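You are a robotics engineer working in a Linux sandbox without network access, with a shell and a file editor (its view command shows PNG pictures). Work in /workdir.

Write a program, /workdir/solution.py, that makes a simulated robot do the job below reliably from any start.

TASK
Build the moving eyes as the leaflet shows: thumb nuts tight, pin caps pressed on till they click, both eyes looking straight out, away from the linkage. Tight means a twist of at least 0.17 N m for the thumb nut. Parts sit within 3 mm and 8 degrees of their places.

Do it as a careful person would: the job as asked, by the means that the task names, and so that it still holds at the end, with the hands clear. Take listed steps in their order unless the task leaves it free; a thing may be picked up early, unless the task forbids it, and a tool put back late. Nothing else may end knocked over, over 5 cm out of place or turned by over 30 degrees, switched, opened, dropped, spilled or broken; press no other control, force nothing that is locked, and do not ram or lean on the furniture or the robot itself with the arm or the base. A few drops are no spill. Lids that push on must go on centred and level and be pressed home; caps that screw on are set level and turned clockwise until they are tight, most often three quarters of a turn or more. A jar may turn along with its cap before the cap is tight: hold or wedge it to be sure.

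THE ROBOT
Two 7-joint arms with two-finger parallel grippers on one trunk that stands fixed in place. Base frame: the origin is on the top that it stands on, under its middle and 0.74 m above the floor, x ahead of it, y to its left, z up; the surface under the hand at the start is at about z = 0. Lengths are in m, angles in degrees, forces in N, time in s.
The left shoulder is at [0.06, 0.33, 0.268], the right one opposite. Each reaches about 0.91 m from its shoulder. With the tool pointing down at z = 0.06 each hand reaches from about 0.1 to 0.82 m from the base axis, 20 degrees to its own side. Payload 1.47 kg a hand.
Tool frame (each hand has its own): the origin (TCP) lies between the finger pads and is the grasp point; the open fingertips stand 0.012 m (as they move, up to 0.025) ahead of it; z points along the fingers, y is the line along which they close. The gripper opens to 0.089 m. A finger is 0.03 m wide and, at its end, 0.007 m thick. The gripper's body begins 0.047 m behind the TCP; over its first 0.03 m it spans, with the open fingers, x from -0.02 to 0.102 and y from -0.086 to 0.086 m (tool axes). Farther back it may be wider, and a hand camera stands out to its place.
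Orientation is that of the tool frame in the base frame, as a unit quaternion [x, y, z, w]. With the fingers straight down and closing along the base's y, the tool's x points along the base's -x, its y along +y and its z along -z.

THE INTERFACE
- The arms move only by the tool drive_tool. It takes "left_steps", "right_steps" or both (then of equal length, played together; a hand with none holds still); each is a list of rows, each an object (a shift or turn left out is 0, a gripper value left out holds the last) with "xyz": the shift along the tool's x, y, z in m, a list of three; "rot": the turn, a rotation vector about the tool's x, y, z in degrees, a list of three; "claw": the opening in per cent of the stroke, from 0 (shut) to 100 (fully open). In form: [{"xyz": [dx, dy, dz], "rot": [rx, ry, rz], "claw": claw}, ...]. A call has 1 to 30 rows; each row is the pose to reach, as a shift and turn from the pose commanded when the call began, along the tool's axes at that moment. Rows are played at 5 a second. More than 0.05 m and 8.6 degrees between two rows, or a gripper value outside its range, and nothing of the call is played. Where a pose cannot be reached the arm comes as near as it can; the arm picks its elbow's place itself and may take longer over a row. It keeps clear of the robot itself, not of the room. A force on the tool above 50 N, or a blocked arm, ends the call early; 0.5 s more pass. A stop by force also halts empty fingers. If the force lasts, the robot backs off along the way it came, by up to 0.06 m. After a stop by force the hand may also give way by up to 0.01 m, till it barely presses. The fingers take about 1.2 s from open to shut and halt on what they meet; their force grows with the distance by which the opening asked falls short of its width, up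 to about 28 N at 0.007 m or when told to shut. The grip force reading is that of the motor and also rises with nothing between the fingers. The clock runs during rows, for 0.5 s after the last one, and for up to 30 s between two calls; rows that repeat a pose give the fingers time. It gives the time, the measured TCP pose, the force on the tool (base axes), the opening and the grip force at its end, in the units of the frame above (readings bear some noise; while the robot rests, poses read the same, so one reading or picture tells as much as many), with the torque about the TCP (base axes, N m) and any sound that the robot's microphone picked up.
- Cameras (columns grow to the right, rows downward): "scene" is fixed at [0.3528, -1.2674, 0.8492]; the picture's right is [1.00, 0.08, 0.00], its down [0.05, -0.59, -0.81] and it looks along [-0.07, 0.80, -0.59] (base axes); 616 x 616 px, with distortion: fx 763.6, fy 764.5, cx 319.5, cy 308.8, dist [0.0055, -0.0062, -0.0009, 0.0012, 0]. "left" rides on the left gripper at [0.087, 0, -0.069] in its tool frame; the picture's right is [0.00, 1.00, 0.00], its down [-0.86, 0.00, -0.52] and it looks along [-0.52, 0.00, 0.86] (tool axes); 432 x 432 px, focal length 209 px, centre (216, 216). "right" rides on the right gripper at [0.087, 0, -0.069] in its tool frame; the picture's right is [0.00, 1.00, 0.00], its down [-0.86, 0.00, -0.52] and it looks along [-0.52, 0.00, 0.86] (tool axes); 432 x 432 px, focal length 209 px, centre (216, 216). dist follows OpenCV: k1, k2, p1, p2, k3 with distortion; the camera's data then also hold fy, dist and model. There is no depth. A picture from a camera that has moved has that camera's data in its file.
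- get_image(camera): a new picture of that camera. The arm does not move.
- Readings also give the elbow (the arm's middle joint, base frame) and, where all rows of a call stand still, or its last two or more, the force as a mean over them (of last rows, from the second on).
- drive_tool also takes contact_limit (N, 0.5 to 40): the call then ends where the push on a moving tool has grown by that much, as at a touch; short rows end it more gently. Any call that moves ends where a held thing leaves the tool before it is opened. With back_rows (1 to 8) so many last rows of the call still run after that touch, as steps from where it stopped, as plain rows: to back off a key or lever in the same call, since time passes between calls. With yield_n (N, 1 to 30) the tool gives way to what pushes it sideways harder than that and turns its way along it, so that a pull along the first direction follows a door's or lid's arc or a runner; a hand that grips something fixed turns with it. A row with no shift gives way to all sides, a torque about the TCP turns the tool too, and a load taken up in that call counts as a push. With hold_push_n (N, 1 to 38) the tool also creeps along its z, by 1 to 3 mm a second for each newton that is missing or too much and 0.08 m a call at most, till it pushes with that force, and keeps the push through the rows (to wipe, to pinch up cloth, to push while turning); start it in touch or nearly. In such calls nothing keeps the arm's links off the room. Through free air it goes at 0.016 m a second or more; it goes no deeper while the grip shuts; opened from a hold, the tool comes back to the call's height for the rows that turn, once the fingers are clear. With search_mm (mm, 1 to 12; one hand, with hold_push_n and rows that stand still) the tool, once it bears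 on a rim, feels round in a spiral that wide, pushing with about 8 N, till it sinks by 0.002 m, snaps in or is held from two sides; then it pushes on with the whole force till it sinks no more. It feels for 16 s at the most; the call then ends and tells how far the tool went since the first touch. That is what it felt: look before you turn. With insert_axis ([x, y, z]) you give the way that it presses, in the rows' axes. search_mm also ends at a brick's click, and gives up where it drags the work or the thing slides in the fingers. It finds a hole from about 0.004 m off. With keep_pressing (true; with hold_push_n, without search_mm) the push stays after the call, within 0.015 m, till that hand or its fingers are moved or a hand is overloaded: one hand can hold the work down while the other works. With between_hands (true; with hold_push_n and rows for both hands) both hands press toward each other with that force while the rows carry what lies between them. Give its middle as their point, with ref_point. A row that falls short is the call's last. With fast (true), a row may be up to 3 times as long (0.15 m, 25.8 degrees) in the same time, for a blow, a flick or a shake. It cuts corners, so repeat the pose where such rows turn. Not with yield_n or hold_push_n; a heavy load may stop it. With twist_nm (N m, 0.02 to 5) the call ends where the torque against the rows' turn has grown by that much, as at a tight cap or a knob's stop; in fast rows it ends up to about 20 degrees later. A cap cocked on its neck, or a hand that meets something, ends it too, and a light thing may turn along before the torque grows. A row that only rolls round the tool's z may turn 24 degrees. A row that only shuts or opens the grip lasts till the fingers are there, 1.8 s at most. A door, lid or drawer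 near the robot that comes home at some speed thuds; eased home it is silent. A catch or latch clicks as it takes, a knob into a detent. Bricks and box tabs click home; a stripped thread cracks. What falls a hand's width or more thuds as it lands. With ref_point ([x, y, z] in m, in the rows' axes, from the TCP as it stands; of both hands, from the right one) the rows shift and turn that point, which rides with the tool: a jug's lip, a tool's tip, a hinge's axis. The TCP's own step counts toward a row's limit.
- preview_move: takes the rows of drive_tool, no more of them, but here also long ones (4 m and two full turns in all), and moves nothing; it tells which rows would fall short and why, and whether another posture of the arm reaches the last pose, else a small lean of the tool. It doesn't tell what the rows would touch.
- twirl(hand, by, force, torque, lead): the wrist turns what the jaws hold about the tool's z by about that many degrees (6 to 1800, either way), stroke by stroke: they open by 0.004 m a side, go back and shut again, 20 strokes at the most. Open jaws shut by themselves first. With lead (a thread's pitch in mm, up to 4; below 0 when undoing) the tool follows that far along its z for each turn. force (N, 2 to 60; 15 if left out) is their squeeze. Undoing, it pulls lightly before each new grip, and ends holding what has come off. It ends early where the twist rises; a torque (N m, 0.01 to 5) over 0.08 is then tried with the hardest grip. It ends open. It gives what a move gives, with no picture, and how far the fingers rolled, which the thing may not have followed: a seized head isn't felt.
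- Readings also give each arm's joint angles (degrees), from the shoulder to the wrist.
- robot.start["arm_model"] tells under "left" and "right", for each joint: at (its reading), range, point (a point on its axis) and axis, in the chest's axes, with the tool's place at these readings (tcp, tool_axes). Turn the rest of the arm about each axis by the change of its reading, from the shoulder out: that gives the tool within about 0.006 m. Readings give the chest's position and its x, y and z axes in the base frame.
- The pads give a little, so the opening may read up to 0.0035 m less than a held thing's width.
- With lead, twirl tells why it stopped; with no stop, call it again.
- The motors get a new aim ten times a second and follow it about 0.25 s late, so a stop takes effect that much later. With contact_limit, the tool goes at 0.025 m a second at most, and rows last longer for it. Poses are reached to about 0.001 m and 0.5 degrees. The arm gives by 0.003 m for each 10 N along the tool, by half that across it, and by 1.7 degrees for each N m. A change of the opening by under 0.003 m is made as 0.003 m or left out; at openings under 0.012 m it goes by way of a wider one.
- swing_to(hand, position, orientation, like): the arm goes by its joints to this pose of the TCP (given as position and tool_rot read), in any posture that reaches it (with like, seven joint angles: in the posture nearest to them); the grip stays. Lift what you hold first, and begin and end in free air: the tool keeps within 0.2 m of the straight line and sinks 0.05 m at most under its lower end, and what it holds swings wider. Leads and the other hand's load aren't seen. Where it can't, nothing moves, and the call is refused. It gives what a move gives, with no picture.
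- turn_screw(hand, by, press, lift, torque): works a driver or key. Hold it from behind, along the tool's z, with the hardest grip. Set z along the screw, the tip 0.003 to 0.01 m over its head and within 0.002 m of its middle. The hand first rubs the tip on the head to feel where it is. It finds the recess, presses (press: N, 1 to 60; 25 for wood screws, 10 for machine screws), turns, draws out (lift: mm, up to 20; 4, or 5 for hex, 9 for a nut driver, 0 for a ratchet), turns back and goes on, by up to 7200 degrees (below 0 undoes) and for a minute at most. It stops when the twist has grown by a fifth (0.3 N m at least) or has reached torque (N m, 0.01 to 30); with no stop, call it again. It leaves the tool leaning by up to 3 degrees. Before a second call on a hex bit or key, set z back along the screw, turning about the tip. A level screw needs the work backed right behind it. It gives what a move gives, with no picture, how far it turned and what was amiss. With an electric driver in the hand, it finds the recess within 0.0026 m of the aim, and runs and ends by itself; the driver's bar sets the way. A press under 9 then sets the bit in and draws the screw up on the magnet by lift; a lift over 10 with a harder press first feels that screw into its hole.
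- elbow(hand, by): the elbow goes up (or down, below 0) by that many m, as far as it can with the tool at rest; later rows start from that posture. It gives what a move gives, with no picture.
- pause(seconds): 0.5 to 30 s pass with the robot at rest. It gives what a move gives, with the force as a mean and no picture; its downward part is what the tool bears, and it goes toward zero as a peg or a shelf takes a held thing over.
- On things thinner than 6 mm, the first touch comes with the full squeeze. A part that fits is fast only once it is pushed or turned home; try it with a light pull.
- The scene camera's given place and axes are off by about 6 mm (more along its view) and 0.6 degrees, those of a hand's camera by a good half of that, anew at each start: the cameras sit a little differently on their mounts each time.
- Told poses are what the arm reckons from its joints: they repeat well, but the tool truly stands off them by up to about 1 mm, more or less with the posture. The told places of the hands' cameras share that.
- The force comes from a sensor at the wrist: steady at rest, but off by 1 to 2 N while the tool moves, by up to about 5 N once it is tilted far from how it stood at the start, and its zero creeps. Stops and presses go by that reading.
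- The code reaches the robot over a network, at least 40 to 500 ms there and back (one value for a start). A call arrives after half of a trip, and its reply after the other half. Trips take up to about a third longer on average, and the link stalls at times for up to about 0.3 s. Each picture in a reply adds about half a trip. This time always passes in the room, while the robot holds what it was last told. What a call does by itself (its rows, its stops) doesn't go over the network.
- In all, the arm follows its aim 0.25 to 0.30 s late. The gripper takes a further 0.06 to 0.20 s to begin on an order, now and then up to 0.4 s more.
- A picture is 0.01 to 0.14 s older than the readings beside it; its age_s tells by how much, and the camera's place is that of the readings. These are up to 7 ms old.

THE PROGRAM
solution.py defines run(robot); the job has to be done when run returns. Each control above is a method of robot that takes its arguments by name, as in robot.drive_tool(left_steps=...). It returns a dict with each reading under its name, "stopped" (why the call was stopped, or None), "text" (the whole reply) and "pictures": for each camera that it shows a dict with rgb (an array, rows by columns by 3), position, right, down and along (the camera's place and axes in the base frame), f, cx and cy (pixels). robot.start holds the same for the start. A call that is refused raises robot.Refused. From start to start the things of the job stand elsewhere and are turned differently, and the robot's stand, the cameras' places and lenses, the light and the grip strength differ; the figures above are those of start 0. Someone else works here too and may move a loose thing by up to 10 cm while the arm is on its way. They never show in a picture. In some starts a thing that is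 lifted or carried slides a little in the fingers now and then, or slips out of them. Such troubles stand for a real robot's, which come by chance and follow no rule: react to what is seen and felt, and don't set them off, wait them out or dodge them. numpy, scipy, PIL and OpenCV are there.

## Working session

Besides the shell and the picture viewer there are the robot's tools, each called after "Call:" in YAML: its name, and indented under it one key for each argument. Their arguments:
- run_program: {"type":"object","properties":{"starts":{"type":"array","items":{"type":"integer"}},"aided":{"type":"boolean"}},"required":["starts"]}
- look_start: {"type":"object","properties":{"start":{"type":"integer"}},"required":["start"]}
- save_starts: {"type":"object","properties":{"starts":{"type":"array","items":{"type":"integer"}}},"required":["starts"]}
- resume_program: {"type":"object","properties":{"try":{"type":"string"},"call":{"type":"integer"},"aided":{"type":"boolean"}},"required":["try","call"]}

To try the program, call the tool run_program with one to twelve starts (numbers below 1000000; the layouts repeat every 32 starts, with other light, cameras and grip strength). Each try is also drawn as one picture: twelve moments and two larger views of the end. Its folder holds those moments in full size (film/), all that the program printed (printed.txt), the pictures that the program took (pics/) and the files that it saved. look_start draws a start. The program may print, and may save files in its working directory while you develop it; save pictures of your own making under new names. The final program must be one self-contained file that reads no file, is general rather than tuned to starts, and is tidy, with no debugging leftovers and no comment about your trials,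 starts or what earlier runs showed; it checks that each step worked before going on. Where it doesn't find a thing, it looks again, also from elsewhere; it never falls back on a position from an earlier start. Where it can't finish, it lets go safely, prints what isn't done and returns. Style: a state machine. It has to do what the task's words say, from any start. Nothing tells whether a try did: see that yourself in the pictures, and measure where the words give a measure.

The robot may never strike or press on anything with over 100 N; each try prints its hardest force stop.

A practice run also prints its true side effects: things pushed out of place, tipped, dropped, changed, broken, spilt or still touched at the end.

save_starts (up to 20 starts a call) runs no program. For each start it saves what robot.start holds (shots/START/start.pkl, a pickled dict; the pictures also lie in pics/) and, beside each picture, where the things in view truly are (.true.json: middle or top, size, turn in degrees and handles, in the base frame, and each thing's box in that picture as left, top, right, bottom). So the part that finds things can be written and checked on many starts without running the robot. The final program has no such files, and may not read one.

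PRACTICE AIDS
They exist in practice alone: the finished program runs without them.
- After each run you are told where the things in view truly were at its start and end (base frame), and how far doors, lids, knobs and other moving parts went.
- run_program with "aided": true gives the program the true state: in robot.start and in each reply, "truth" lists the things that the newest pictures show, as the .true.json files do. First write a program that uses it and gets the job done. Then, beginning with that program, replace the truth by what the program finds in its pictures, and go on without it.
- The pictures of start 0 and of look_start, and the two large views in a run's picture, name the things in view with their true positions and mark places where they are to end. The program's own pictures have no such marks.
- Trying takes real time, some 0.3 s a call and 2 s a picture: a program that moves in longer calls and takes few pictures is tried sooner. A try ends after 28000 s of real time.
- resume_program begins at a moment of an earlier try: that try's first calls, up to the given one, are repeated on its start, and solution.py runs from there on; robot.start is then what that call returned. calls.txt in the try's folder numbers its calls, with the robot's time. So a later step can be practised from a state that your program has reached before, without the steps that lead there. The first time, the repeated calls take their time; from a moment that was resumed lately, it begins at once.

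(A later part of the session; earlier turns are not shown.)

```bash
cd /workdir && python3 err.py 028_start29 '^0:(carry|aim|verify)' motor; python3 ev.py 028_start29 '^0:grasp' full | cut -c1-150
```

```text
39 0:carry l plate [ 0.3 -0.3 -0.6] 0.1 tilt0.06 | held [ 1.8 -0.4  4.2] 0.0 inhand [-1.5  0.5 34.7]
40 0:aim l plate [ 0.4 -0.3 -0.4] 0.1 tilt0.08 | held [ 1.9 -0.5  4.3] 0.8 inhand [-1.5  0.5 34.7]
41 0:carry l plate [-0.1 -0.5 -0.3] 0.1 tilt0.07 | held [ 1.6 -0.5  4.1] 0.2 inhand [-1.6  0.6 34.8]
42 0:aim l plate [ 0.  -0.2 -0.7] 0.1 tilt0.06 | held [ 1.5 -0.3  4.3] 0.8 inhand [-1.6  0.6 34.7]
43 0:carry l plate [ 0.2 -0.5 -0.5] 0.1 tilt0.08 | held [ 2.4 -1.1  4.2] 0.3 inhand [-1.6  0.7 34.7]
44 0:aim l plate [ 0.2 -0.2 -0.5] 0.2 tilt0.07 | held [ 1.4 -0.9  4.6] 0.3 inhand [-1.6  0.6 34.6]
48 0:carry l plate [ 1.  -0.2 -0.4] -0.0 tilt0.05 | held [-0.9 -0.6  6.1] 0.6 inhand [ 6.  -0.2 34. ]
49 0:aim l plate [ 0.8  0.  -0.5] 0.0 tilt0.10 | held [-1.8 -0.2  5.4] 0.1 inhand [ 6.1 -0.4 33.9]
50 0:carry l plate [ 1.  -0.4 -0.4] -0.4 tilt0.03 | held [-1.4 -0.9  7.6] 0.4 inhand [ 5.8 -0.4 33.9]
51 0:aim l plate [ 0.7 -0.2 -0.5] -0.4 tilt0.07 | held [-1.5 -0.1  4.4] 0.2 inhand [ 5.1 -0.3 34.1]
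52 0:carry l plate [ 0.9 -0.5 -0.2] 0.2 tilt0.04 | held [-0.9 -0.3  4.3] 0.5 inhand [ 4.4 -0.3 34. ]
53 0:aim l plate [ 0.7 -0.3 -0.8] 0.3 tilt0.08 | held [-1.4 -0.3  5.1] 0.1 inhand [ 4.8 -0.3 34. ]
57 0:carry l plate [ 0.9 -0.2 -0.5] 0.2 tilt0.04 | held [ 0.9 -0.1  0.3] -0.6 inhand [ 3.5 -0.  35.2]
58 0:aim l plate [ 0.6 -0.4 -0.6] 0.3 tilt0.08 | held [ 1.  -0.3 -0.5] -0.5 inhand [ 3.5 -0.  35.2]
59 0:verify l plate [ 0.8 -0.6 -0.5] 0.3 tilt0.07 | motor [ 0.6 -1.  -0.4] 0.5
0:grasp n104-109 v24-25 real8 cpu0 dt11 
    105 drive l {'left_steps': 3} [ 0.4351 -0.137   0.0782] F [0.4, -0.1, -0.3] w 0.0397  
    106 drive l {'left_steps': 16, 'contact_limit': 6} [ 0.4362 -0.1368  0.0354] F [0.4, -0.1, -0.3] w 0.0397  
    108 drive l {'left_steps': 1} [ 0.4362 -0.1368  0.0355] F [0.3, 0.0, 0.0] w 0.0279  
    109 drive l {'left_steps': 3} [ 0.4361 -0.1364  0.11  ] F [0.2, 0.1, -1.1] w 0.0279  
0:grasp n204-209 v38-39 real6 cpu0 dt11 
    205 drive l {'left_steps': 3} [0.5844 0.5074 0.0787] F [0.3, 0.1, -0.9] w 0.0403  
    206 drive l {'left_steps': 16, 'contact_limit': 6} [0.5828 0.5084 0.0342] F [0.3, -0.1, -0.8] w 0.0403  
    208 drive l {'left_steps': 1} [0.5828 0.5085 0.0344] F [0.1, -0.1, -0.7] w 0.0279  
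    209 drive l {'left_steps': 4} [0.5825 0.5085 0.1092] F [0.4, 0.0, -1.5] w 0.0279  
0:grasp n286-291 v47-48 real8 cpu0 dt10 
    287 drive l {'left_steps': 3} [0.3605 0.4665 0.0793] F [0.3, 0.1, -1.3] w 0.0403  
    288 drive l {'left_steps': 16, 'contact_limit': 6} [0.3603 0.4664 0.0337] F [0.2, 0.2, -1.2] w 0.0403  
    290 drive l {'left_steps': 1} [0.3605 0.4665 0.034 ] F [0.3, 0.2, -1.2] w 0.0279  
    291 drive l {'left_steps': 3} [0.3604 0.4664 0.1095] F [0.0, 0.1, -1.8] w 0.0279  
0:grasp n366-371 v56-57 real7 cpu0 dt11 
    367 drive l {'left_steps': 3} [0.353  0.4692 0.0792] F [0.1, -0.1, -1.2] w 0.0393  
    368 drive l {'left_steps': 16, 'contact_limit': 6} [0.3539 0.4699 0.0344] F [0.1, -0.2, -0.9] w 0.0393  
    370 drive l {'left_steps': 1} [0.3542 0.4699 0.035 ] F [0.0, 0.1, -0.2] w 0.0279  
    371 drive l {'left_steps': 4} [0.3542 0.4701 0.11  ] F [0.2, 0.0, -1.8] w 0.0279  
```

View /workdir/tmp/a.png

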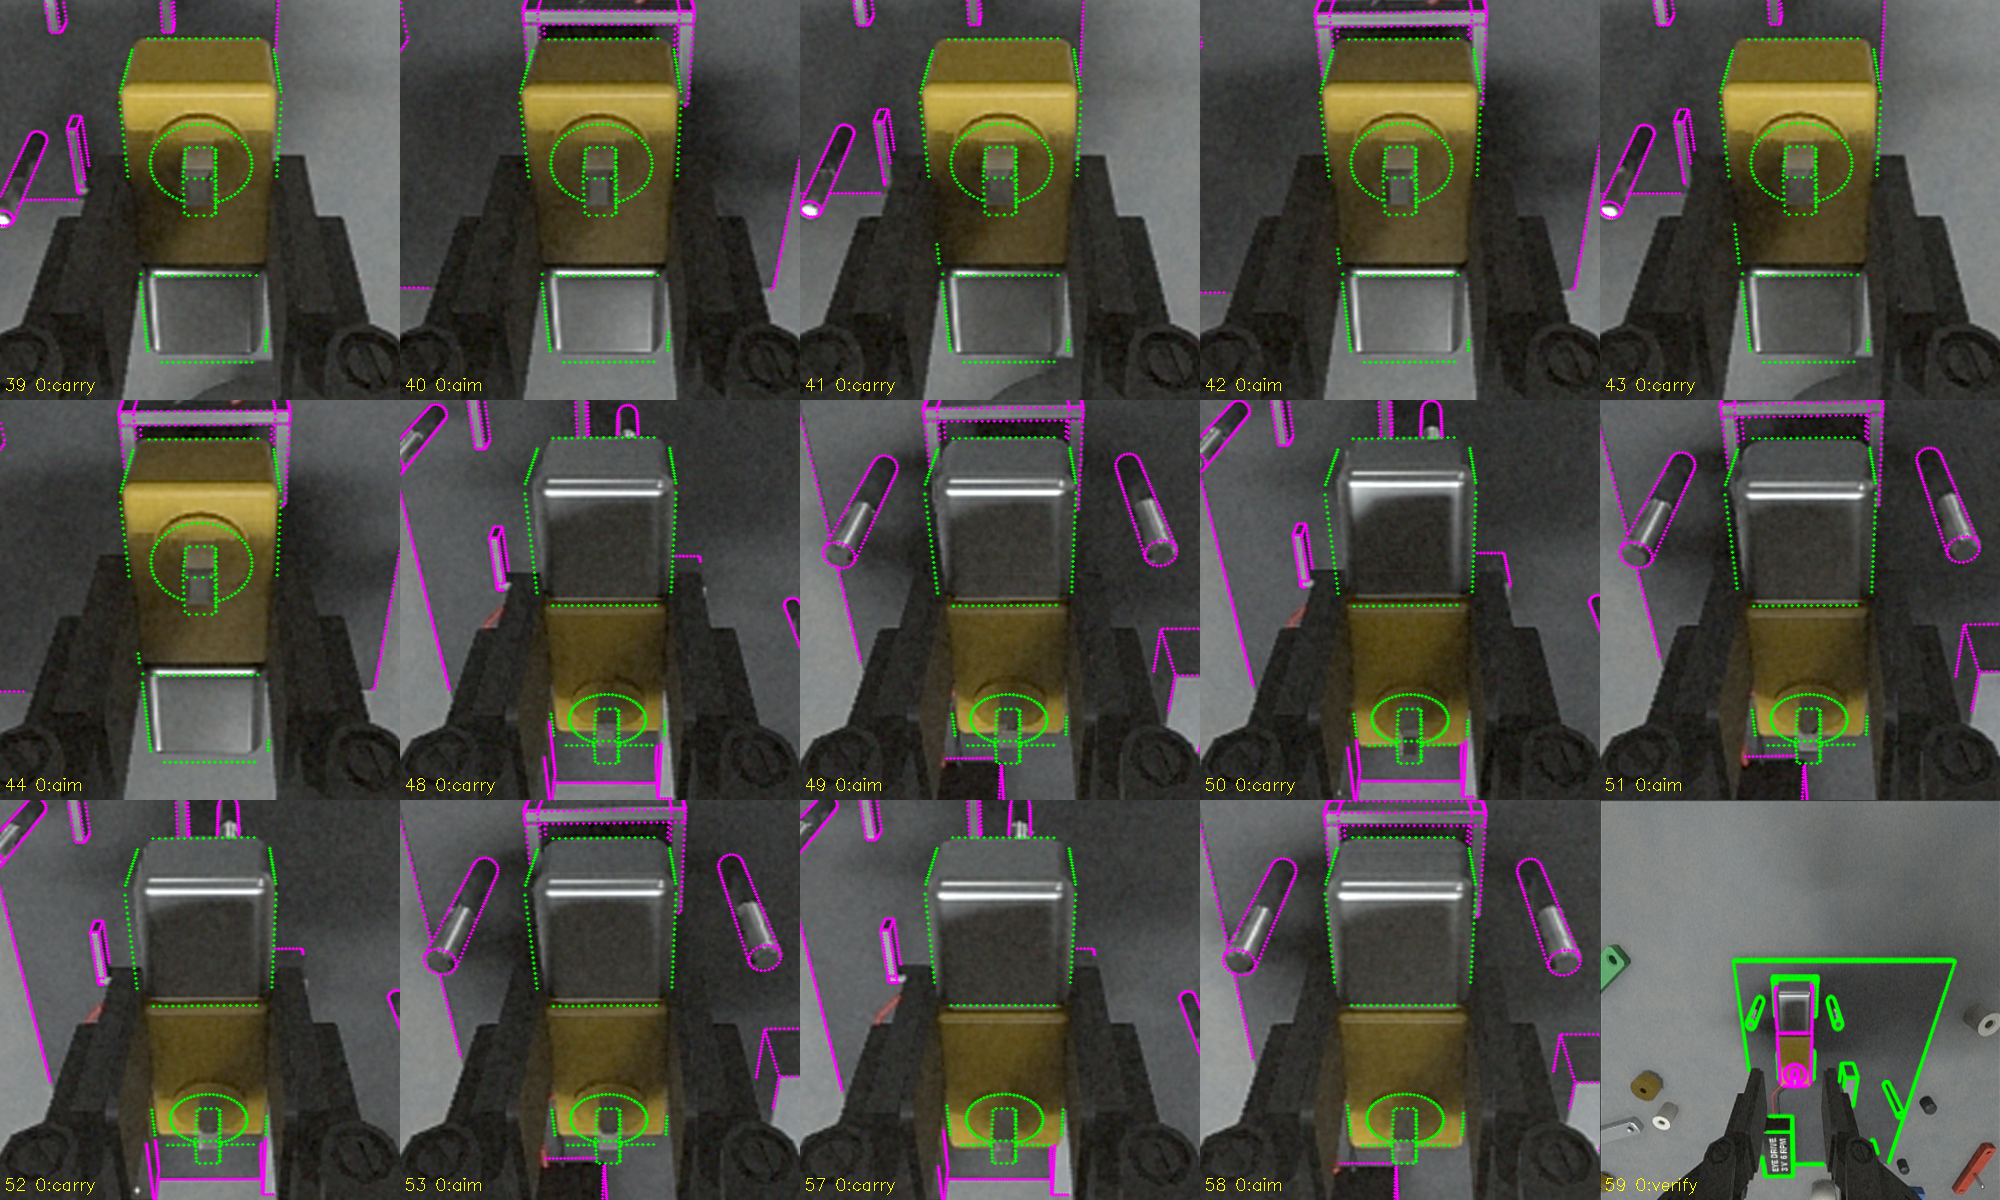

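```bash
cd /workdir && ls && wc -l src/* && cat mk.sh build.sh && ls runs | tail -30
```

```text
__pycache__
build.sh
d1.py
d10.py
d11.py
d12.py
d13.py
d14.py
d15.py
d16.py
d17.py
d18.py
d19.py
d2.py
d20.py
d21.py
d22.py
d23.py
d24.py
d25.py
d26.py
d27.py
d28.py
d29.py
d3.py
d30.py
d31.py
d32.py
d33.py
d34.py
d35.py
d36.py
d37.py
d38.py
d39.py
d4.py
d40.py
d41.py
d42.py
d43.py
d44.py
d45.py
d46.py
d47.py
d48.py
d49.py
d5.py
d50.py
d51.py
d52.py
d6.py
d7.py
d8.py
d9.py
dev.py
drop.py
e1.py
e10.py
e11.py
e12.py
e2.py
e3.py
e4.py
e5.py
e6.py
e7.py
e8.py
e9.py
err.py
ev.py
fake.py
ins.py
k.py
lib0.py
m1.py
m2.py
m3.py
m4.py
m5.py
mk.sh
mkexp.py
p_.py
pics
pm.py
quiet.txt
rec.py
rec_job.py
rec_plain.py
runs
shots
show.py
solution.py
src
start0
t.py
tile.py
tmp
truth.py
x1.py
xlib.py
   105 src/a_base.py
   116 src/b_arm.py
   162 src/c_shapes.py
   162 src/d_models.py
   230 src/e_vision.py
    62 src/f_room.py
   134 src/g_rig.py
   190 src/h_motion.py
    86 src/i_find.py
   150 src/j_table.py
   168 src/k_bench.py
   194 src/ka_stray.py
   294 src/l_plan.py
   119 src/la_rescue.py
   653 src/m_job.py
  2825 total
cd /workdir; cat src/*.py > k.py; cat k.py rec.py "$@" > solution.py; python3 -m py_compile solution.py
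cd /workdir; cat src/*.py > k.py
023_start9
024_start1
024_start13
024_start14
024_start15
024_start16
024_start19
024_start20
024_start22
024_start23
024_start24
024_start25
024_start5
025_start20
026_start20
027_start22
028_start0
028_start15
028_start16
028_start20
028_start22
028_start26
028_start27
028_start28
028_start29
028_start30
028_start31
028_start5
029_start30
030_start30
```

```bash
cd /workdir && cat src/m_job*
```

```text
# ---------------------------------------------------------------- the job

TIGHT = 0.25            # N m
THREAD_PITCH = 1.0      # mm
MOST_PRESS = 44.0       # N
TRIES_PER_STEP = 20
LOOKS_PER_SEARCH = 14
PROBES = ((0, 0, 0), (0.8, 0, 0), (-0.8, 0, 0), (0, 0.7, 0), (0, -0.7, 0), (0, 0, 1), (0, 0, -1), (1.6, 0, 0), (-1.6, 0, 0),
          (0.8, 0.7, 0), (-0.8, -0.7, 0), (0.8, -0.7, 0), (-0.8, 0.7, 0))      # mm along and across the fingers, degrees


class GiveUp(Exception):
    """The job cannot be finished."""


State = enum.Enum("State", "ORIENT FIND_PLATE CALIBRATE REVIEW SURVEY CHOOSE SEARCH APPROACH GRASP SET_DOWN CARRY AIM INSERT "
                           "RUN_DOWN RELEASE PRESS VERIFY TIGHTEN RECOVER HUNT RESCUE RESUME INSPECT RETIRE END")


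class Job:
    """The state machine: each state is the method of its name and returns the next state."""

    def __init__(self, robot):
        self.rig = Rig(robot)
        self.mover = Mover(self.rig)
        self.bench = self.planner = self.scout = None
        self.first_views = []
        self.uncalibrated = list(HANDS)
        self.move = self.in_hand = self.missing = None
        self.slack_nuts = [step.name for step in STEPS if step.kind is NUT]
        self.tries = self.looks = self.insertions = 0
        self.doubtful, self.doubts = False, collections.Counter()

    def run(self):
        state = State.ORIENT
        while state is not State.END:
            try:
                state = getattr(self, state.name.lower())()
            except Trouble as trouble:
                print(f"{self.step.name if self.step else 'end'}, {state.name.lower()}: {trouble}")
                if isinstance(trouble, NoWay) and self.planner:
                    self.planner.failures.append((trouble.hand, trouble.goal))
                self.tries += 1
                state = State.RECOVER if self.tries <= TRIES_PER_STEP + 3 else State.RETIRE
            except GiveUp as reason:
                print(f"Giving up: {reason}.")
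                state = State.RETIRE
        undone = [step.name for step in STEPS if self.bench is None or step.name not in self.bench.fitted]
        print("Not done: " + ", ".join(undone) + "." if undone else "The moving eyes are built.")

    # ------------------------------------------------------------ helpers

    @property
    def step(self):
        """The first step of the leaflet that is not done."""
        return next((step for step in STEPS if self.bench is None or step.name not in self.bench.fitted), None)

    @property
    def hand(self):
        return self.move.hand

    @property
    def tool(self):
        return self.rig.tool(self.hand)

    def held(self):
        """The part in the hand as a list of (shape, pose)."""
        return [] if self.in_hand is None else [(self.move.part.kind.shape, self.tool @ self.in_hand)]

    def hold(self, in_hand):
        """Notes the pose of the part in the tool's frame, or None for an empty hand."""
        self.in_hand = in_hand
        points = [] if in_hand is None else carry(in_hand, self.move.part.kind.shape.edges[::6, :3])
        self.mover.loads[self.hand] = np.reshape(points, (-1, 3))

    def travel(self, hand, goal, *onward):
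        self.mover.room, self.mover.clutter = self.bench.room, self.bench.clutter()
        self.mover.travel(hand, goal, *onward)

    def reach_for(self, move):
        """Brings the hand before a part, with the fingers open as far as it needs."""
        if self.rig.width(move.hand) > move.opening + 3 * MM:
            self.rig.grip(move.hand, move.opening)
        self.travel(move.hand, backed(move.pick, APPROACH), move.pick)
        if self.rig.width(move.hand) < move.opening - 1.5 * MM:
            self.rig.grip(move.hand, move.opening)

    def look_round(self, hand):
        """Takes a picture and learns from it what lies on the table."""
        view = self.rig.look(hand)
        if self.bench.plate is not None and hand not in self.uncalibrated and visible_share(view, self.bench.plate, self.bench.room) > 0.6:
            self.bench.follow_plate([view], self.held())
        shown = self.bench.take_in(view, self.held())
        self.scout.note(view)
        if self.missing:
            self.missing.note(view)
        self.mover.room = self.bench.room
        return view, shown

    def look_from(self, hand, T):
        """Looks round from a pose with the fingers wide open; None if the hand does not get there."""
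        try:
            self.travel(hand, T)
        except NoWay:
            return None
        if self.rig.width(hand) < 0.8 * STROKE:
            self.rig.grip(hand, STROKE)
        return self.look_round(hand)[0]

    def look_at(self, point):
        """Views of a point from up to three sides."""
        options, views = self.scout.close_ups(point), []

        def worth(option):
            hand, T, sight, worth = option
            fresh = min((np.linalg.norm(sight - unit(point - view.eye)) for view in views), default=0.0)
            return worth + min(fresh, 0.9) - 0.3 * apart(self.rig.tool(hand), T)[0]

        for _ in range(9):
            if options and len(views) < 3:
                options.sort(key=worth)
                hand, T, *_ = options.pop()
                views += filter(None, [self.look_from(hand, T)])
        return views

    def explore(self, least=0.0):
        """Looks from the most telling station that a hand gets to; None if there is none."""
        while station := self.scout.next_station(least):
            if view := self.look_from(*station):
                return view
        return None

    def lower(self, goal, limit, pace=3 * MM, via=()):
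        """Moves gently toward a pose until it is reached or the push has grown by the limit; tells whether it touched."""
        pace = max(pace, apart(self.tool, goal)[0] / 25)
        rows = self.rig.rows(self.hand, [*via, *between([self.tool, *via][-1], goal, pace), goal])
        if self.rig.drive(self.hand, rows, contact_limit=limit)["stopped"]:
            self.check_held()
            return True
        if apart(self.tool, goal)[0] > 4 * MM:
            raise NoWay(self.hand, goal)
        return False

    def close_in(self, goal):
        """Brings the open fingers gently round a part."""
        if self.lower(goal, 6) and apart(self.tool, goal)[0] > 2.5 * MM:
            self.planner.failures.append((self.hand, goal))
            raise Trouble("the fingers met something on the way down")

    def rise(self, height):
        self.rig.line(self.hand, raised(self.tool, height))

    def back_off(self, distance):
        self.rig.line(self.hand, backed(self.tool, distance), 0.025, rest=0)

    def holding(self):
        return self.in_hand is not None and self.rig.width(self.hand) > self.move.width - SQUEEZE + 3.5 * MM

    def check_held(self):
        if self.in_hand is not None and not self.holding():
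            raise Trouble(f"the {self.move.part.kind.name} is no longer in the hand")

    def squeeze(self):
        """Shuts the fingers on the part; opens them again if what they meet has not its width."""
        self.rig.grip(self.hand, self.move.width - SQUEEZE)
        width = self.rig.width(self.hand)
        if abs(width - self.move.width + MM) > 3.4 * MM:
            self.let_go(self.tool[:3, 3])
            raise Trouble(f"the fingers shut to {width / MM:.1f} mm")

    def let_go(self, point):
        """Opens the fingers. The part counts as missing near a point until it has been seen again."""
        self.hold(None)
        self.missing = Hunt(self.bench, self.move.part.kind, point)
        self.rig.grip(self.hand, max(self.move.width + RELEASE_OPENING, self.rig.width(self.hand) + 4 * MM))

    def seat(self):
        """The place of the part in the hand, in the base frame."""
        return self.bench.plate @ self.bench.seat(self.step) @ turned(z=self.move.seat_turn)

    def seated_tool(self, turn=0.0):
        """The tool's pose with the held part in its place."""
        seat = self.seat()
        return flat(*seat[:3, 3], yaw_of(seat) + turn) @ inverse(self.in_hand)

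    # ------------------------------------------------------------ getting to know the bench

    def orient(self):
        """Finds the plane of the leaflets, and with it the wall, from small steps of both cameras."""
        points = np.zeros((0, 3))
        for roll in (0, 70, 70, 70):
            for hand in HANDS:
                start = self.rig.tool(hand)
                if roll:
                    start = start @ turned(z=-roll * np.sign(self.rig.robot.start[hand + "_joint angles"][6]))
                    start = pose(self.first_views[3 * HANDS.index(hand)].tool[:3, 3], start[:3, :3])
                    self.rig.line(hand, start)
                back = unit((self.rig.arms[hand].shoulder - start[:3, 3]) * [1, 1, 0])
                views = [self.rig.look(hand)]
                for k in (1, 2):
                    self.rig.line(hand, pose(k * (0.022 * back + 0.015 * UP)) @ start)
                    views.append(self.rig.look(hand))
                points = np.vstack([points, corner_points(views)])
                self.first_views += views
            floor, count = leaning_plane(points, np.arange(-200, 20, 0.5), 5 * MM)
            if count >= 25:
                break
        else:
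            raise GiveUp("the leaflet is not to be seen")
        self.first_views = self.first_views[2::3]
        self.lay_out(floor, None)
        return State.FIND_PLATE

    def lay_out(self, floor, plate):
        """Starts the picture of the bench afresh from the first views."""
        tints = {hand: table_tint([view for view in self.first_views if view.hand == hand], floor) for hand in HANDS}
        self.bench = Bench(floor, tints, [np.zeros(3)] + [arm.shoulder for arm in self.rig.arms.values()])
        self.bench.plate, self.mover.room = plate, self.bench.room
        self.planner, self.scout = Planner(self.mover, self.bench), Scout(self.mover, self.bench)

    def find_plate(self):
        """Looks for the plate, in the first pictures and then from elsewhere."""
        views = self.first_views if self.bench.plate is None else []
        looks = itertools.chain(views, (self.explore() for _ in range(LOOKS_PER_SEARCH)))
        found = (find_plate(view, self.bench.room, self.bench.fitted.values()) for view in looks if view)
        self.bench.plate = next((T for T in found if T is not None), None)
        if self.bench.plate is None:
            raise GiveUp("the plate is not to be seen")
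        for view in views:
            self.bench.take_in(view)
        return State.CALIBRATE if self.uncalibrated else State.CHOOSE

    def calibrate(self):
        """Learns how a hand's camera sits on its mount by looking at the plate from several sides."""
        hand, centre = self.uncalibrated[0], self.bench.plate[:3, 3]
        arm, views = self.rig.arms[hand], []
        radius, bearing = arm.polar(centre)
        middle = flat(*arm.shoulder[:2], 0, bearing) @ flat(np.clip(radius, 0.3, 0.62))
        rolls = np.array([45, 135, 225, 315])[::1 if self.rig.joints(hand)[6] > 0 else -1]
        for roll, (ahead, aside, height) in zip(rolls, ((-0.03, 0.07, 0.23), (0.03, 0, 0.14), (-0.03, -0.07, 0.21), (0.03, 0, 0.13))):
            for shift, turn, lift in itertools.product((0, 0.06, 0.12), (0, 25, -25), (0, 0.06)):
                T = middle @ flat(yaw=roll + turn) @ downward(ahead + shift, aside, height + lift)
                if self.planner.comfort(hand, T, STROKE, self.bench.clutter(), 0.03) > 0.3:
                    with contextlib.suppress(NoWay):
                        self.travel(hand, T)
                        views.append(self.look_round(hand)[0])
                        break
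        views = [view for view in views if visible_share(view, self.bench.plate, self.bench.room) > 0.5]
        if len(views) >= 2:
            mount, plate, support = calibrate(views, self.bench.plate, self.bench.room)
            if support < 0.7 - 0.05 * self.tries:
                self.tries += 1
                if self.tries > 5:
                    raise GiveUp("the plate does not look as it should")
                return State.FIND_PLATE
            self.rig.mounts[hand], self.bench.plate = mount, plate
            self.first_views += views
        self.uncalibrated.remove(hand)
        return State.CALIBRATE if self.uncalibrated else State.REVIEW

    def review(self):
        """Goes through the pictures taken so far once more, now that the cameras' mounts are known."""
        for view in self.first_views:
            view.mount = self.rig.mounts[view.hand]
        self.lay_out(foot_line(self.first_views, self.bench.tints, self.bench.floor), self.bench.plate)
        for view in self.first_views:
            self.bench.take_in(view)
            self.scout.note(view)
        return State.SURVEY

    def survey(self):
        """Looks over the table until little of it is unseen."""
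        return State.SURVEY if self.explore(least=5.0) else State.CHOOSE

    # ------------------------------------------------------------ fetching a part

    def choose(self):
        """Picks a part, a hand and a grasp for the next step."""
        if self.tries > TRIES_PER_STEP:
            raise GiveUp("too many tries have failed")
        if self.missing:
            return State.HUNT
        if self.doubtful:
            return State.INSPECT
        if self.step is None:
            return State.RETIRE
        if self.slack_nuts and all(name in self.bench.fitted for name in self.slack_nuts):
            return State.TIGHTEN
        self.move = self.planner.choose(self.step)
        return State.APPROACH if self.move else State.SEARCH

    def search(self):
        """Looks again from elsewhere for a part that is missing or seems out of reach."""
        self.looks += 1
        seen = [part for part in self.bench.loose if part.kind is self.step.kind]
        for part in seen:
            self.scout.doubt(part.pose[:3, 3], 0.08)
        if self.looks == LOOKS_PER_SEARCH // 2 and not seen:
            self.missing = Hunt(self.bench, self.step.kind, self.bench.plate[:3, 3])
        elif self.looks > LOOKS_PER_SEARCH or not self.explore():
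            raise GiveUp(f"no {self.step.kind.name} was found within reach")
        return State.CHOOSE

    def sight(self, view, part, least):
        """Measures the part to be taken from near by; returns by what distance and angle it differs from the plan."""
        planned, kind = self.move.part.pose, part.kind
        T, support = seek(view, kind, part.pose, self.bench.assembly())
        if part not in self.bench.loose or support < least:
            self.bench.loose = [known for known in self.bench.loose if known is not part]
            self.scout.doubt(planned[:3, 3], 0.12)
            raise Trouble(f"the {kind.name} is not where it was")
        part.pose = flat(*T[:3, 3], yaw_of(planned) + kind.askew(T, planned))
        self.move.part = part
        return apart(part.pose, planned)
< truncated lines 317-365 >
...easure(self):
        """Takes a picture and measures the held part, the plate and the parts that bear the place."""
        self.check_held()
        view, kind = self.rig.look(self.hand), self.move.part.kind
        guess, spin = self.tool @ self.in_hand, 0.01 if kind.like is ANY_TURN else 2 if kind.round else 0.6
        T, support = fit([view], kind.shape, guess, spread(1.2, 0.6, 0.5, 0.3, 0.3, spin), frame=self.tool)
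        slid = fit([view], kind.shape, guess, spread(2.5, 0.6, 2.5, 0.3, 4, spin), frame=self.tool)
        if slid[1] > 1.2 * support:
            T, support = slid
        if support > 0.3:
            self.hold(inverse(self.tool) @ T)
        if not self.bench.follow_plate([view], self.held()):
            raise Trouble("the plate is not where it was")
        for name in {name for name, _, _ in self.step.points} - {"plate"}:
            self.bench.follow_part(name, [view], self.held())

    def carry(self):
        """Takes the part over the plate, a little aside so that the camera sees its place."""
        goal = self.seated_tool()
        lift = max(self.bench.top() + 0.016 - self.seat()[2, 3], (self.step.kind.entry + 16) * MM)
        beside = [raised(goal, lift) @ flat(y=side * 0.026) for side in (1, -1, 0)]
        comforts = [self.planner.comfort(self.hand, T, self.rig.width(self.hand), [], 1.0e-3) for T in beside]
        self.travel(self.hand, beside[int(np.argmax(np.minimum(comforts, [0.5, 0.5, 0.1])))],
                    *self.planner.work(self.hand, goal, self.step.kind))
        self.measure()
        return State.CARRY if apart(self.seated_tool(), goal)[0] > 0.015 else State.AIM

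    def aim(self):
        """Brings the part just over its pins and lines it up with them."""
        hover = raised(self.seated_tool(), (self.step.kind.entry + 4) * MM)
        over = raised(hover, self.tool[2, 3] - hover[2, 3])
        self.rig.follow(self.hand, between(self.tool, over, 0.02) + between(over, hover, 0.02))
        self.measure()
        self.rig.line(self.hand, raised(self.seated_tool(), (self.step.kind.entry + 2) * MM))
        return State.INSERT

    def probe(self):
        """Tries a long part lightly at places round the aim until it goes in; returns the pose to go down to, or None."""
        for x, y, yaw in PROBES:
            goal = flat(*carry(flat(yaw=yaw_of(self.tool)), (x * MM, y * MM, 0))) @ self.seated_tool(yaw)
            over, inside = (raised(goal, (self.step.kind.entry + height) * MM) for height in (2, -3.5))
            if not self.lower(inside, 3, 0.45 * MM, via=[raised(self.tool, max(0.0, over[2, 3] - self.tool[2, 3])), over]):
                return goal
        return None

    def insert(self):
        """Lowers the part; where it bears on a rim, feels for the hole."""
        kind = self.step.kind
        goal = raised(self.seated_tool(), kind.proud * MM) if kind.round else self.probe()
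        if goal is not None:
            self.lower(raised(goal, -3 * MM), 5, 1.5 * MM)
            if kind is NUT or (kind.round and self.tool[2, 3] - goal[2, 3] > 2 * MM):
                self.rig.drive(self.hand, [{}] * 5, hold_push_n=8 if kind is NUT else 12, search_mm=3, insert_axis=(-self.tool[2, :3]).tolist())
            elif self.tool[2, 3] - goal[2, 3] > 2 * MM:
                self.lower(raised(goal, -3 * MM), 10, MM)
            if self.tool[2, 3] - goal[2, 3] < (1.7 if kind is NUT else 2.2) * MM:
                return State.RUN_DOWN if kind is NUT else State.RELEASE
        self.insertions += 1
        self.rise(self.seated_tool()[2, 3] + (kind.entry + 12) * MM - self.tool[2, 3])
        if self.insertions >= 3:
            raise Trouble(f"the {kind.name} does not go down")
        return State.CARRY

    def stroke_length(self):
        return self.planner.stroke(self.hand, self.tool, self.rig.joints(self.hand))[1]

    def stroke(self, degrees):
        """Turns the nut between the fingers by one stroke and rolls the open hand back; tells whether it is tight."""
        start = self.tool
        stopped = self.rig.call("twirl", hand=self.hand, by=degrees, lead=THREAD_PITCH, torque=TIGHT)["stopped"] or ""
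        if stopped and "torque asked" not in stopped:
            raise Trouble(f"the nut does not turn as it should: {stopped}")
        back = wrap(yaw_of(self.tool) - yaw_of(start) + 90) - 90
        count = max(1, math.ceil(abs(back) / 22))
        self.rig.drive(self.hand, [{"rot": [0, 0, back * k / count]} for k in range(1, count + 1)])
        return bool(stopped)

    def run_down(self):
        """Turns the nut down until it nearly touches the strap, which would tip under a single tight nut."""
        self.hold(None)
        self.missing = Hunt(self.bench, NUT, self.tool[:3, 3])
        length, gap = self.stroke_length(), NUT.proud
        for _ in range(40):
            degrees = min(length, 360 * (gap - 0.3) / THREAD_PITCH)
            if self.stroke(degrees):
                return State.RELEASE
            view, gap = self.rig.look(self.hand), gap - THREAD_PITCH * degrees / 360
            self.bench.follow_plate([view])
            T, support = fit([view], NUT.shape, raised(self.seat(), gap * MM), spread(0.2, 0.2, 3, 0.3, 0.3, 0.01))
            if support < 0.3:
                raise Trouble("the nut is not on its stud")
            gap = (T[2, 3] - self.seat()[2, 3]) / MM
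            if gap < 0.7:
                return State.RELEASE
        raise Trouble("the nut does not go down its stud")

    def release(self):
        """Opens the fingers and lifts them off the part."""
        kind = self.step.kind
        self.let_go(self.tool[:3, 3])
        self.rise(0.016 if kind is CAP else 0.05)
        return State.PRESS if kind is CAP else State.VERIFY

    def press(self):
        """Presses the cap with the shut fingertips, keeping them over the pin, until it clicks."""
        seat = self.seat()
        goal = flat(*seat[:2, 3], seat[2, 3] + CAP.height + finger_reach(0), yaw_of(self.tool) + 180) @ DOWN @ turned(y=self.move.lean)
        self.rig.line(self.hand, raised(goal, 0.012))
        self.rig.grip(self.hand, 0.0)
        idle = self.rig.force(self.hand)
        self.lower(raised(goal, -2 * MM), 4)
        anchor, pushed, clicked = self.tool[:3, 3], np.zeros(3), "heard" in self.rig.state
        while not clicked and (self.rig.force(self.hand) - idle)[2] < MOST_PRESS - 5 and pushed[2] > -0.026:
            step = (anchor - self.tool[:3, 3]) * [1, 1, 0] - 1.5 * MM * UP
            pushed += step
            reply = self.rig.drive(self.hand, [{"xyz": (step @ self.tool[:3, :3]).tolist()}])
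            clicked = "snap" in str(reply.get("heard"))
            if reply["stopped"]:
                break
        depth = self.tool[2, 3] - goal[2, 3]
        self.rig.drive(self.hand, [{"xyz": (k * -pushed / 3 @ self.tool[:3, :3]).tolist()} for k in (1, 2, 3)])
        self.rise(0.04)
        if not clicked and depth > 1.5 * MM:
            raise Trouble("the cap did not click")
        return State.VERIFY

    def verify(self):
        """Looks whether the part sits in its place."""
        step, view = self.step, self.rig.look(self.hand)
        if not self.bench.follow_plate([view]):
            raise Trouble("the plate is not where it was")
        T = self.bench.seen_in_place(step, [view])
        if T is None:
            raise Trouble(f"the {step.kind.name} is not seen in its place")
        return self.accept(T)

    def accept(self, T):
        """Enters the part of the step as fitted, at the pose at which it was seen."""
        step, T = self.step, inverse(self.bench.plate) @ T
        self.bench.fitted[step.name] = Part(step.kind, flat(*T[:2, 3], step.z * MM, yaw_of(T)))
        self.missing, self.tries, self.looks = None, 0, 0
        self.doubtful |= self.step is None
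        self.planner.failures.clear()
        print(f"The {step.name} is in its place.")
        return State.CHOOSE

    def go_over(self, step):
        """Brings an open hand over a nut or cap that is on its pin; returns the tool's pose for gripping it in its place."""
        part = Part(step.kind, self.bench.plate @ self.bench.seat(step))
        moves = [Move(0.0, part, hand, 0, turn, 0) for hand in HANDS for turn in range(0, 360, 30)]
        self.move = max(moves, key=lambda move: self.planner.at_seat(move, part.pose)
                        - np.dot(apart(self.rig.tool(move.hand), move.pick), (0.2, 0.0005)))
        self.travel(self.hand, raised(self.move.pick, 0.035), *self.planner.work(self.hand, self.move.pick, step.kind))
        self.rig.grip(self.hand, self.move.opening)
        if not self.bench.follow_plate([self.rig.look(self.hand)]):
            raise Trouble("the plate is not to be seen")
        goal = self.bench.plate @ self.bench.seat(step) @ self.move.grasp
        if apart(goal, self.move.pick)[0] > 0.01:
            raise Trouble("the plate is not where it was")
        return goal

    def tighten(self):
        """Takes hold of a nut that has been run down and turns it until it is tight."""
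        name = self.slack_nuts[-1]
        goal = self.go_over(next(step for step in STEPS if step.name == name))
        self.rig.line(self.hand, raised(goal, 0.02))
        self.close_in(raised(goal, 0.5 * MM))
        length = self.stroke_length()
        if not any(self.stroke(length) for _ in range(1800 // length)):
            raise Trouble(f"the {name} does not get tight")
        self.rise(0.035)
        self.slack_nuts.remove(name)
        print(f"The {name} is tight.")
        return State.CHOOSE

    # ------------------------------------------------------------ troubles and the end

    def recover(self):
        """Gets the hand clear after a trouble and takes stock."""
        if self.bench is None:
            raise GiveUp("the arms do not move")
        if self.uncalibrated:
            return State.FIND_PLATE if self.bench.plate is None else State.CALIBRATE
        if self.move is None:
            return State.CHOOSE
        self.doubtful |= bool(self.bench.fitted) and (self.in_hand is not None or self.missing is not None)
        if self.holding():
            with contextlib.suppress(NoWay):
                self.rise(max(0.0, self.bench.top() + 0.016 - (self.tool @ self.in_hand)[2, 3]))
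            moves = [self.planner.set_down(dataclasses.replace(self.move, score=1.0), spot, yaw)
                     for spot in self.planner.free_spots([self.hand], self.tool[:3, 3]) for yaw in range(0, 360, 45)]
            if not moves:
                raise GiveUp("there is no free spot on the table")
            self.move = max(moves, key=lambda move: move.score)
            return State.SET_DOWN
        if self.in_hand is not None:
            self.let_go(self.tool[:3, 3])
            self.scout.doubt(self.tool[:3, 3], 0.15)
        if self.tool[2, 3] < 0.11:
            with contextlib.suppress(NoWay):
                self.back_off(min(0.13 - self.tool[2, 3], APPROACH))
        self.look_round(self.hand)
        return State.CHOOSE

    def hunt(self):
        """Examines one place after another for a missing part, and looks farther afield when none is left."""
        hunt = self.missing
        point = hunt.next_place()
        if point is not None and len(views := self.look_at(point)) > 1:
            hunt.examine(views, point)
        if not hunt.sure():
            if hunt.hopeless() or (point is None and not self.explore()):
                self.missing = None
            return State.CHOOSE
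        part, seat = hunt.found, self.bench.plate @ self.bench.seat(self.step)
        self.bench.clear(part)
        if tilt_of(part.pose) < 10 and abs(part.pose[2, 3]) < 4 * MM:
            self.bench.note(Part(part.kind, flat(*part.pose[:2, 3], 0, yaw_of(part.pose)), part.merit, 0.25))
            self.missing = None
            return State.CHOOSE
        if apart(part.pose, seat)[0] > (part.kind.proud + 2) * MM or max(tilt_of(part.pose), abs(part.kind.askew(part.pose, seat))) > 6:
            return State.RESCUE
        return State.RESUME if part.kind.proud else self.accept(part.pose)

    def rescue(self):
        """Takes a part that has fallen over or onto the plate, to stand it up on the table."""
        part = self.missing.found
        self.missing = Hunt(self.bench, part.kind, part.pose[:3, 3])
        move = plan_rescue(self.planner, part)
        if move is None:
            self.tries += 4
            raise Trouble(f"the fallen {part.kind.name} cannot be taken hold of")
        self.move = move
        self.reach_for(move)
        self.rig.line(self.hand, backed(move.pick, 0.04))
        self.close_in(move.pick)
        self.squeeze()
        self.hold(inverse(self.tool) @ part.pose)
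        if self.lower(raised(backed(self.tool, 0.01), 0.03), 12, 2 * MM):
            self.let_go(part.pose[:3, 3])
            self.planner.failures.append((self.hand, move.pick))
            raise Trouble(f"the fallen {part.kind.name} is caught")
        return State.SET_DOWN

    def resume(self):
        """Goes back to a nut or cap that is on its pin but may not be home."""
        height = self.missing.found.pose[2, 3] - self.step.z * MM
        self.missing = Hunt(self.bench, self.step.kind, self.missing.found.pose[:3, 3])
        goal = self.go_over(self.step)
        if self.step.kind is CAP:
            return State.PRESS
        self.rig.line(self.hand, raised(goal, 0.02))
        self.close_in(raised(goal, max(height, 0.5 * MM)))
        return State.RUN_DOWN

    def inspect(self):
        """Looks the assembly over from several sides; a part that is not in its place counts as missing."""
        centre = self.bench.plate[:3, 3]
        views = self.look_at(centre + UP * 0.03)
        if not views or not self.bench.follow_plate(views):
            self.scout.doubt(centre, 0.2)
            self.tries += 3
            return State.FIND_PLATE
        self.doubtful = False
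        for step in self.bench.uncovered():
            if self.doubts[step] < 2 and self.bench.seen_in_place(step, views) is None:
                print(f"The {step.name} is no longer seen in its place.")
                self.doubts[step] += 1
                self.missing = Hunt(self.bench, step.kind, (self.bench.plate @ self.bench.fitted.pop(step.name).pose)[:3, 3])
                self.doubtful = True
                break
        return State.CHOOSE

    def retire(self):
        """Lets go of what is still held, on whatever lies under it, and lifts the hands clear of the work."""
        if self.in_hand is not None:
            with contextlib.suppress(Trouble):
                self.lower(raised(self.tool, -self.tool[2, 3]), 4)
            with contextlib.suppress(Trouble):
                self.let_go(self.tool[:3, 3])
                self.back_off(APPROACH)
        for hand in HANDS if self.bench else ():
            with contextlib.suppress(Trouble):
                self.mover.park(hand)
        return State.END


def run(robot):
    Job(robot).run()
```

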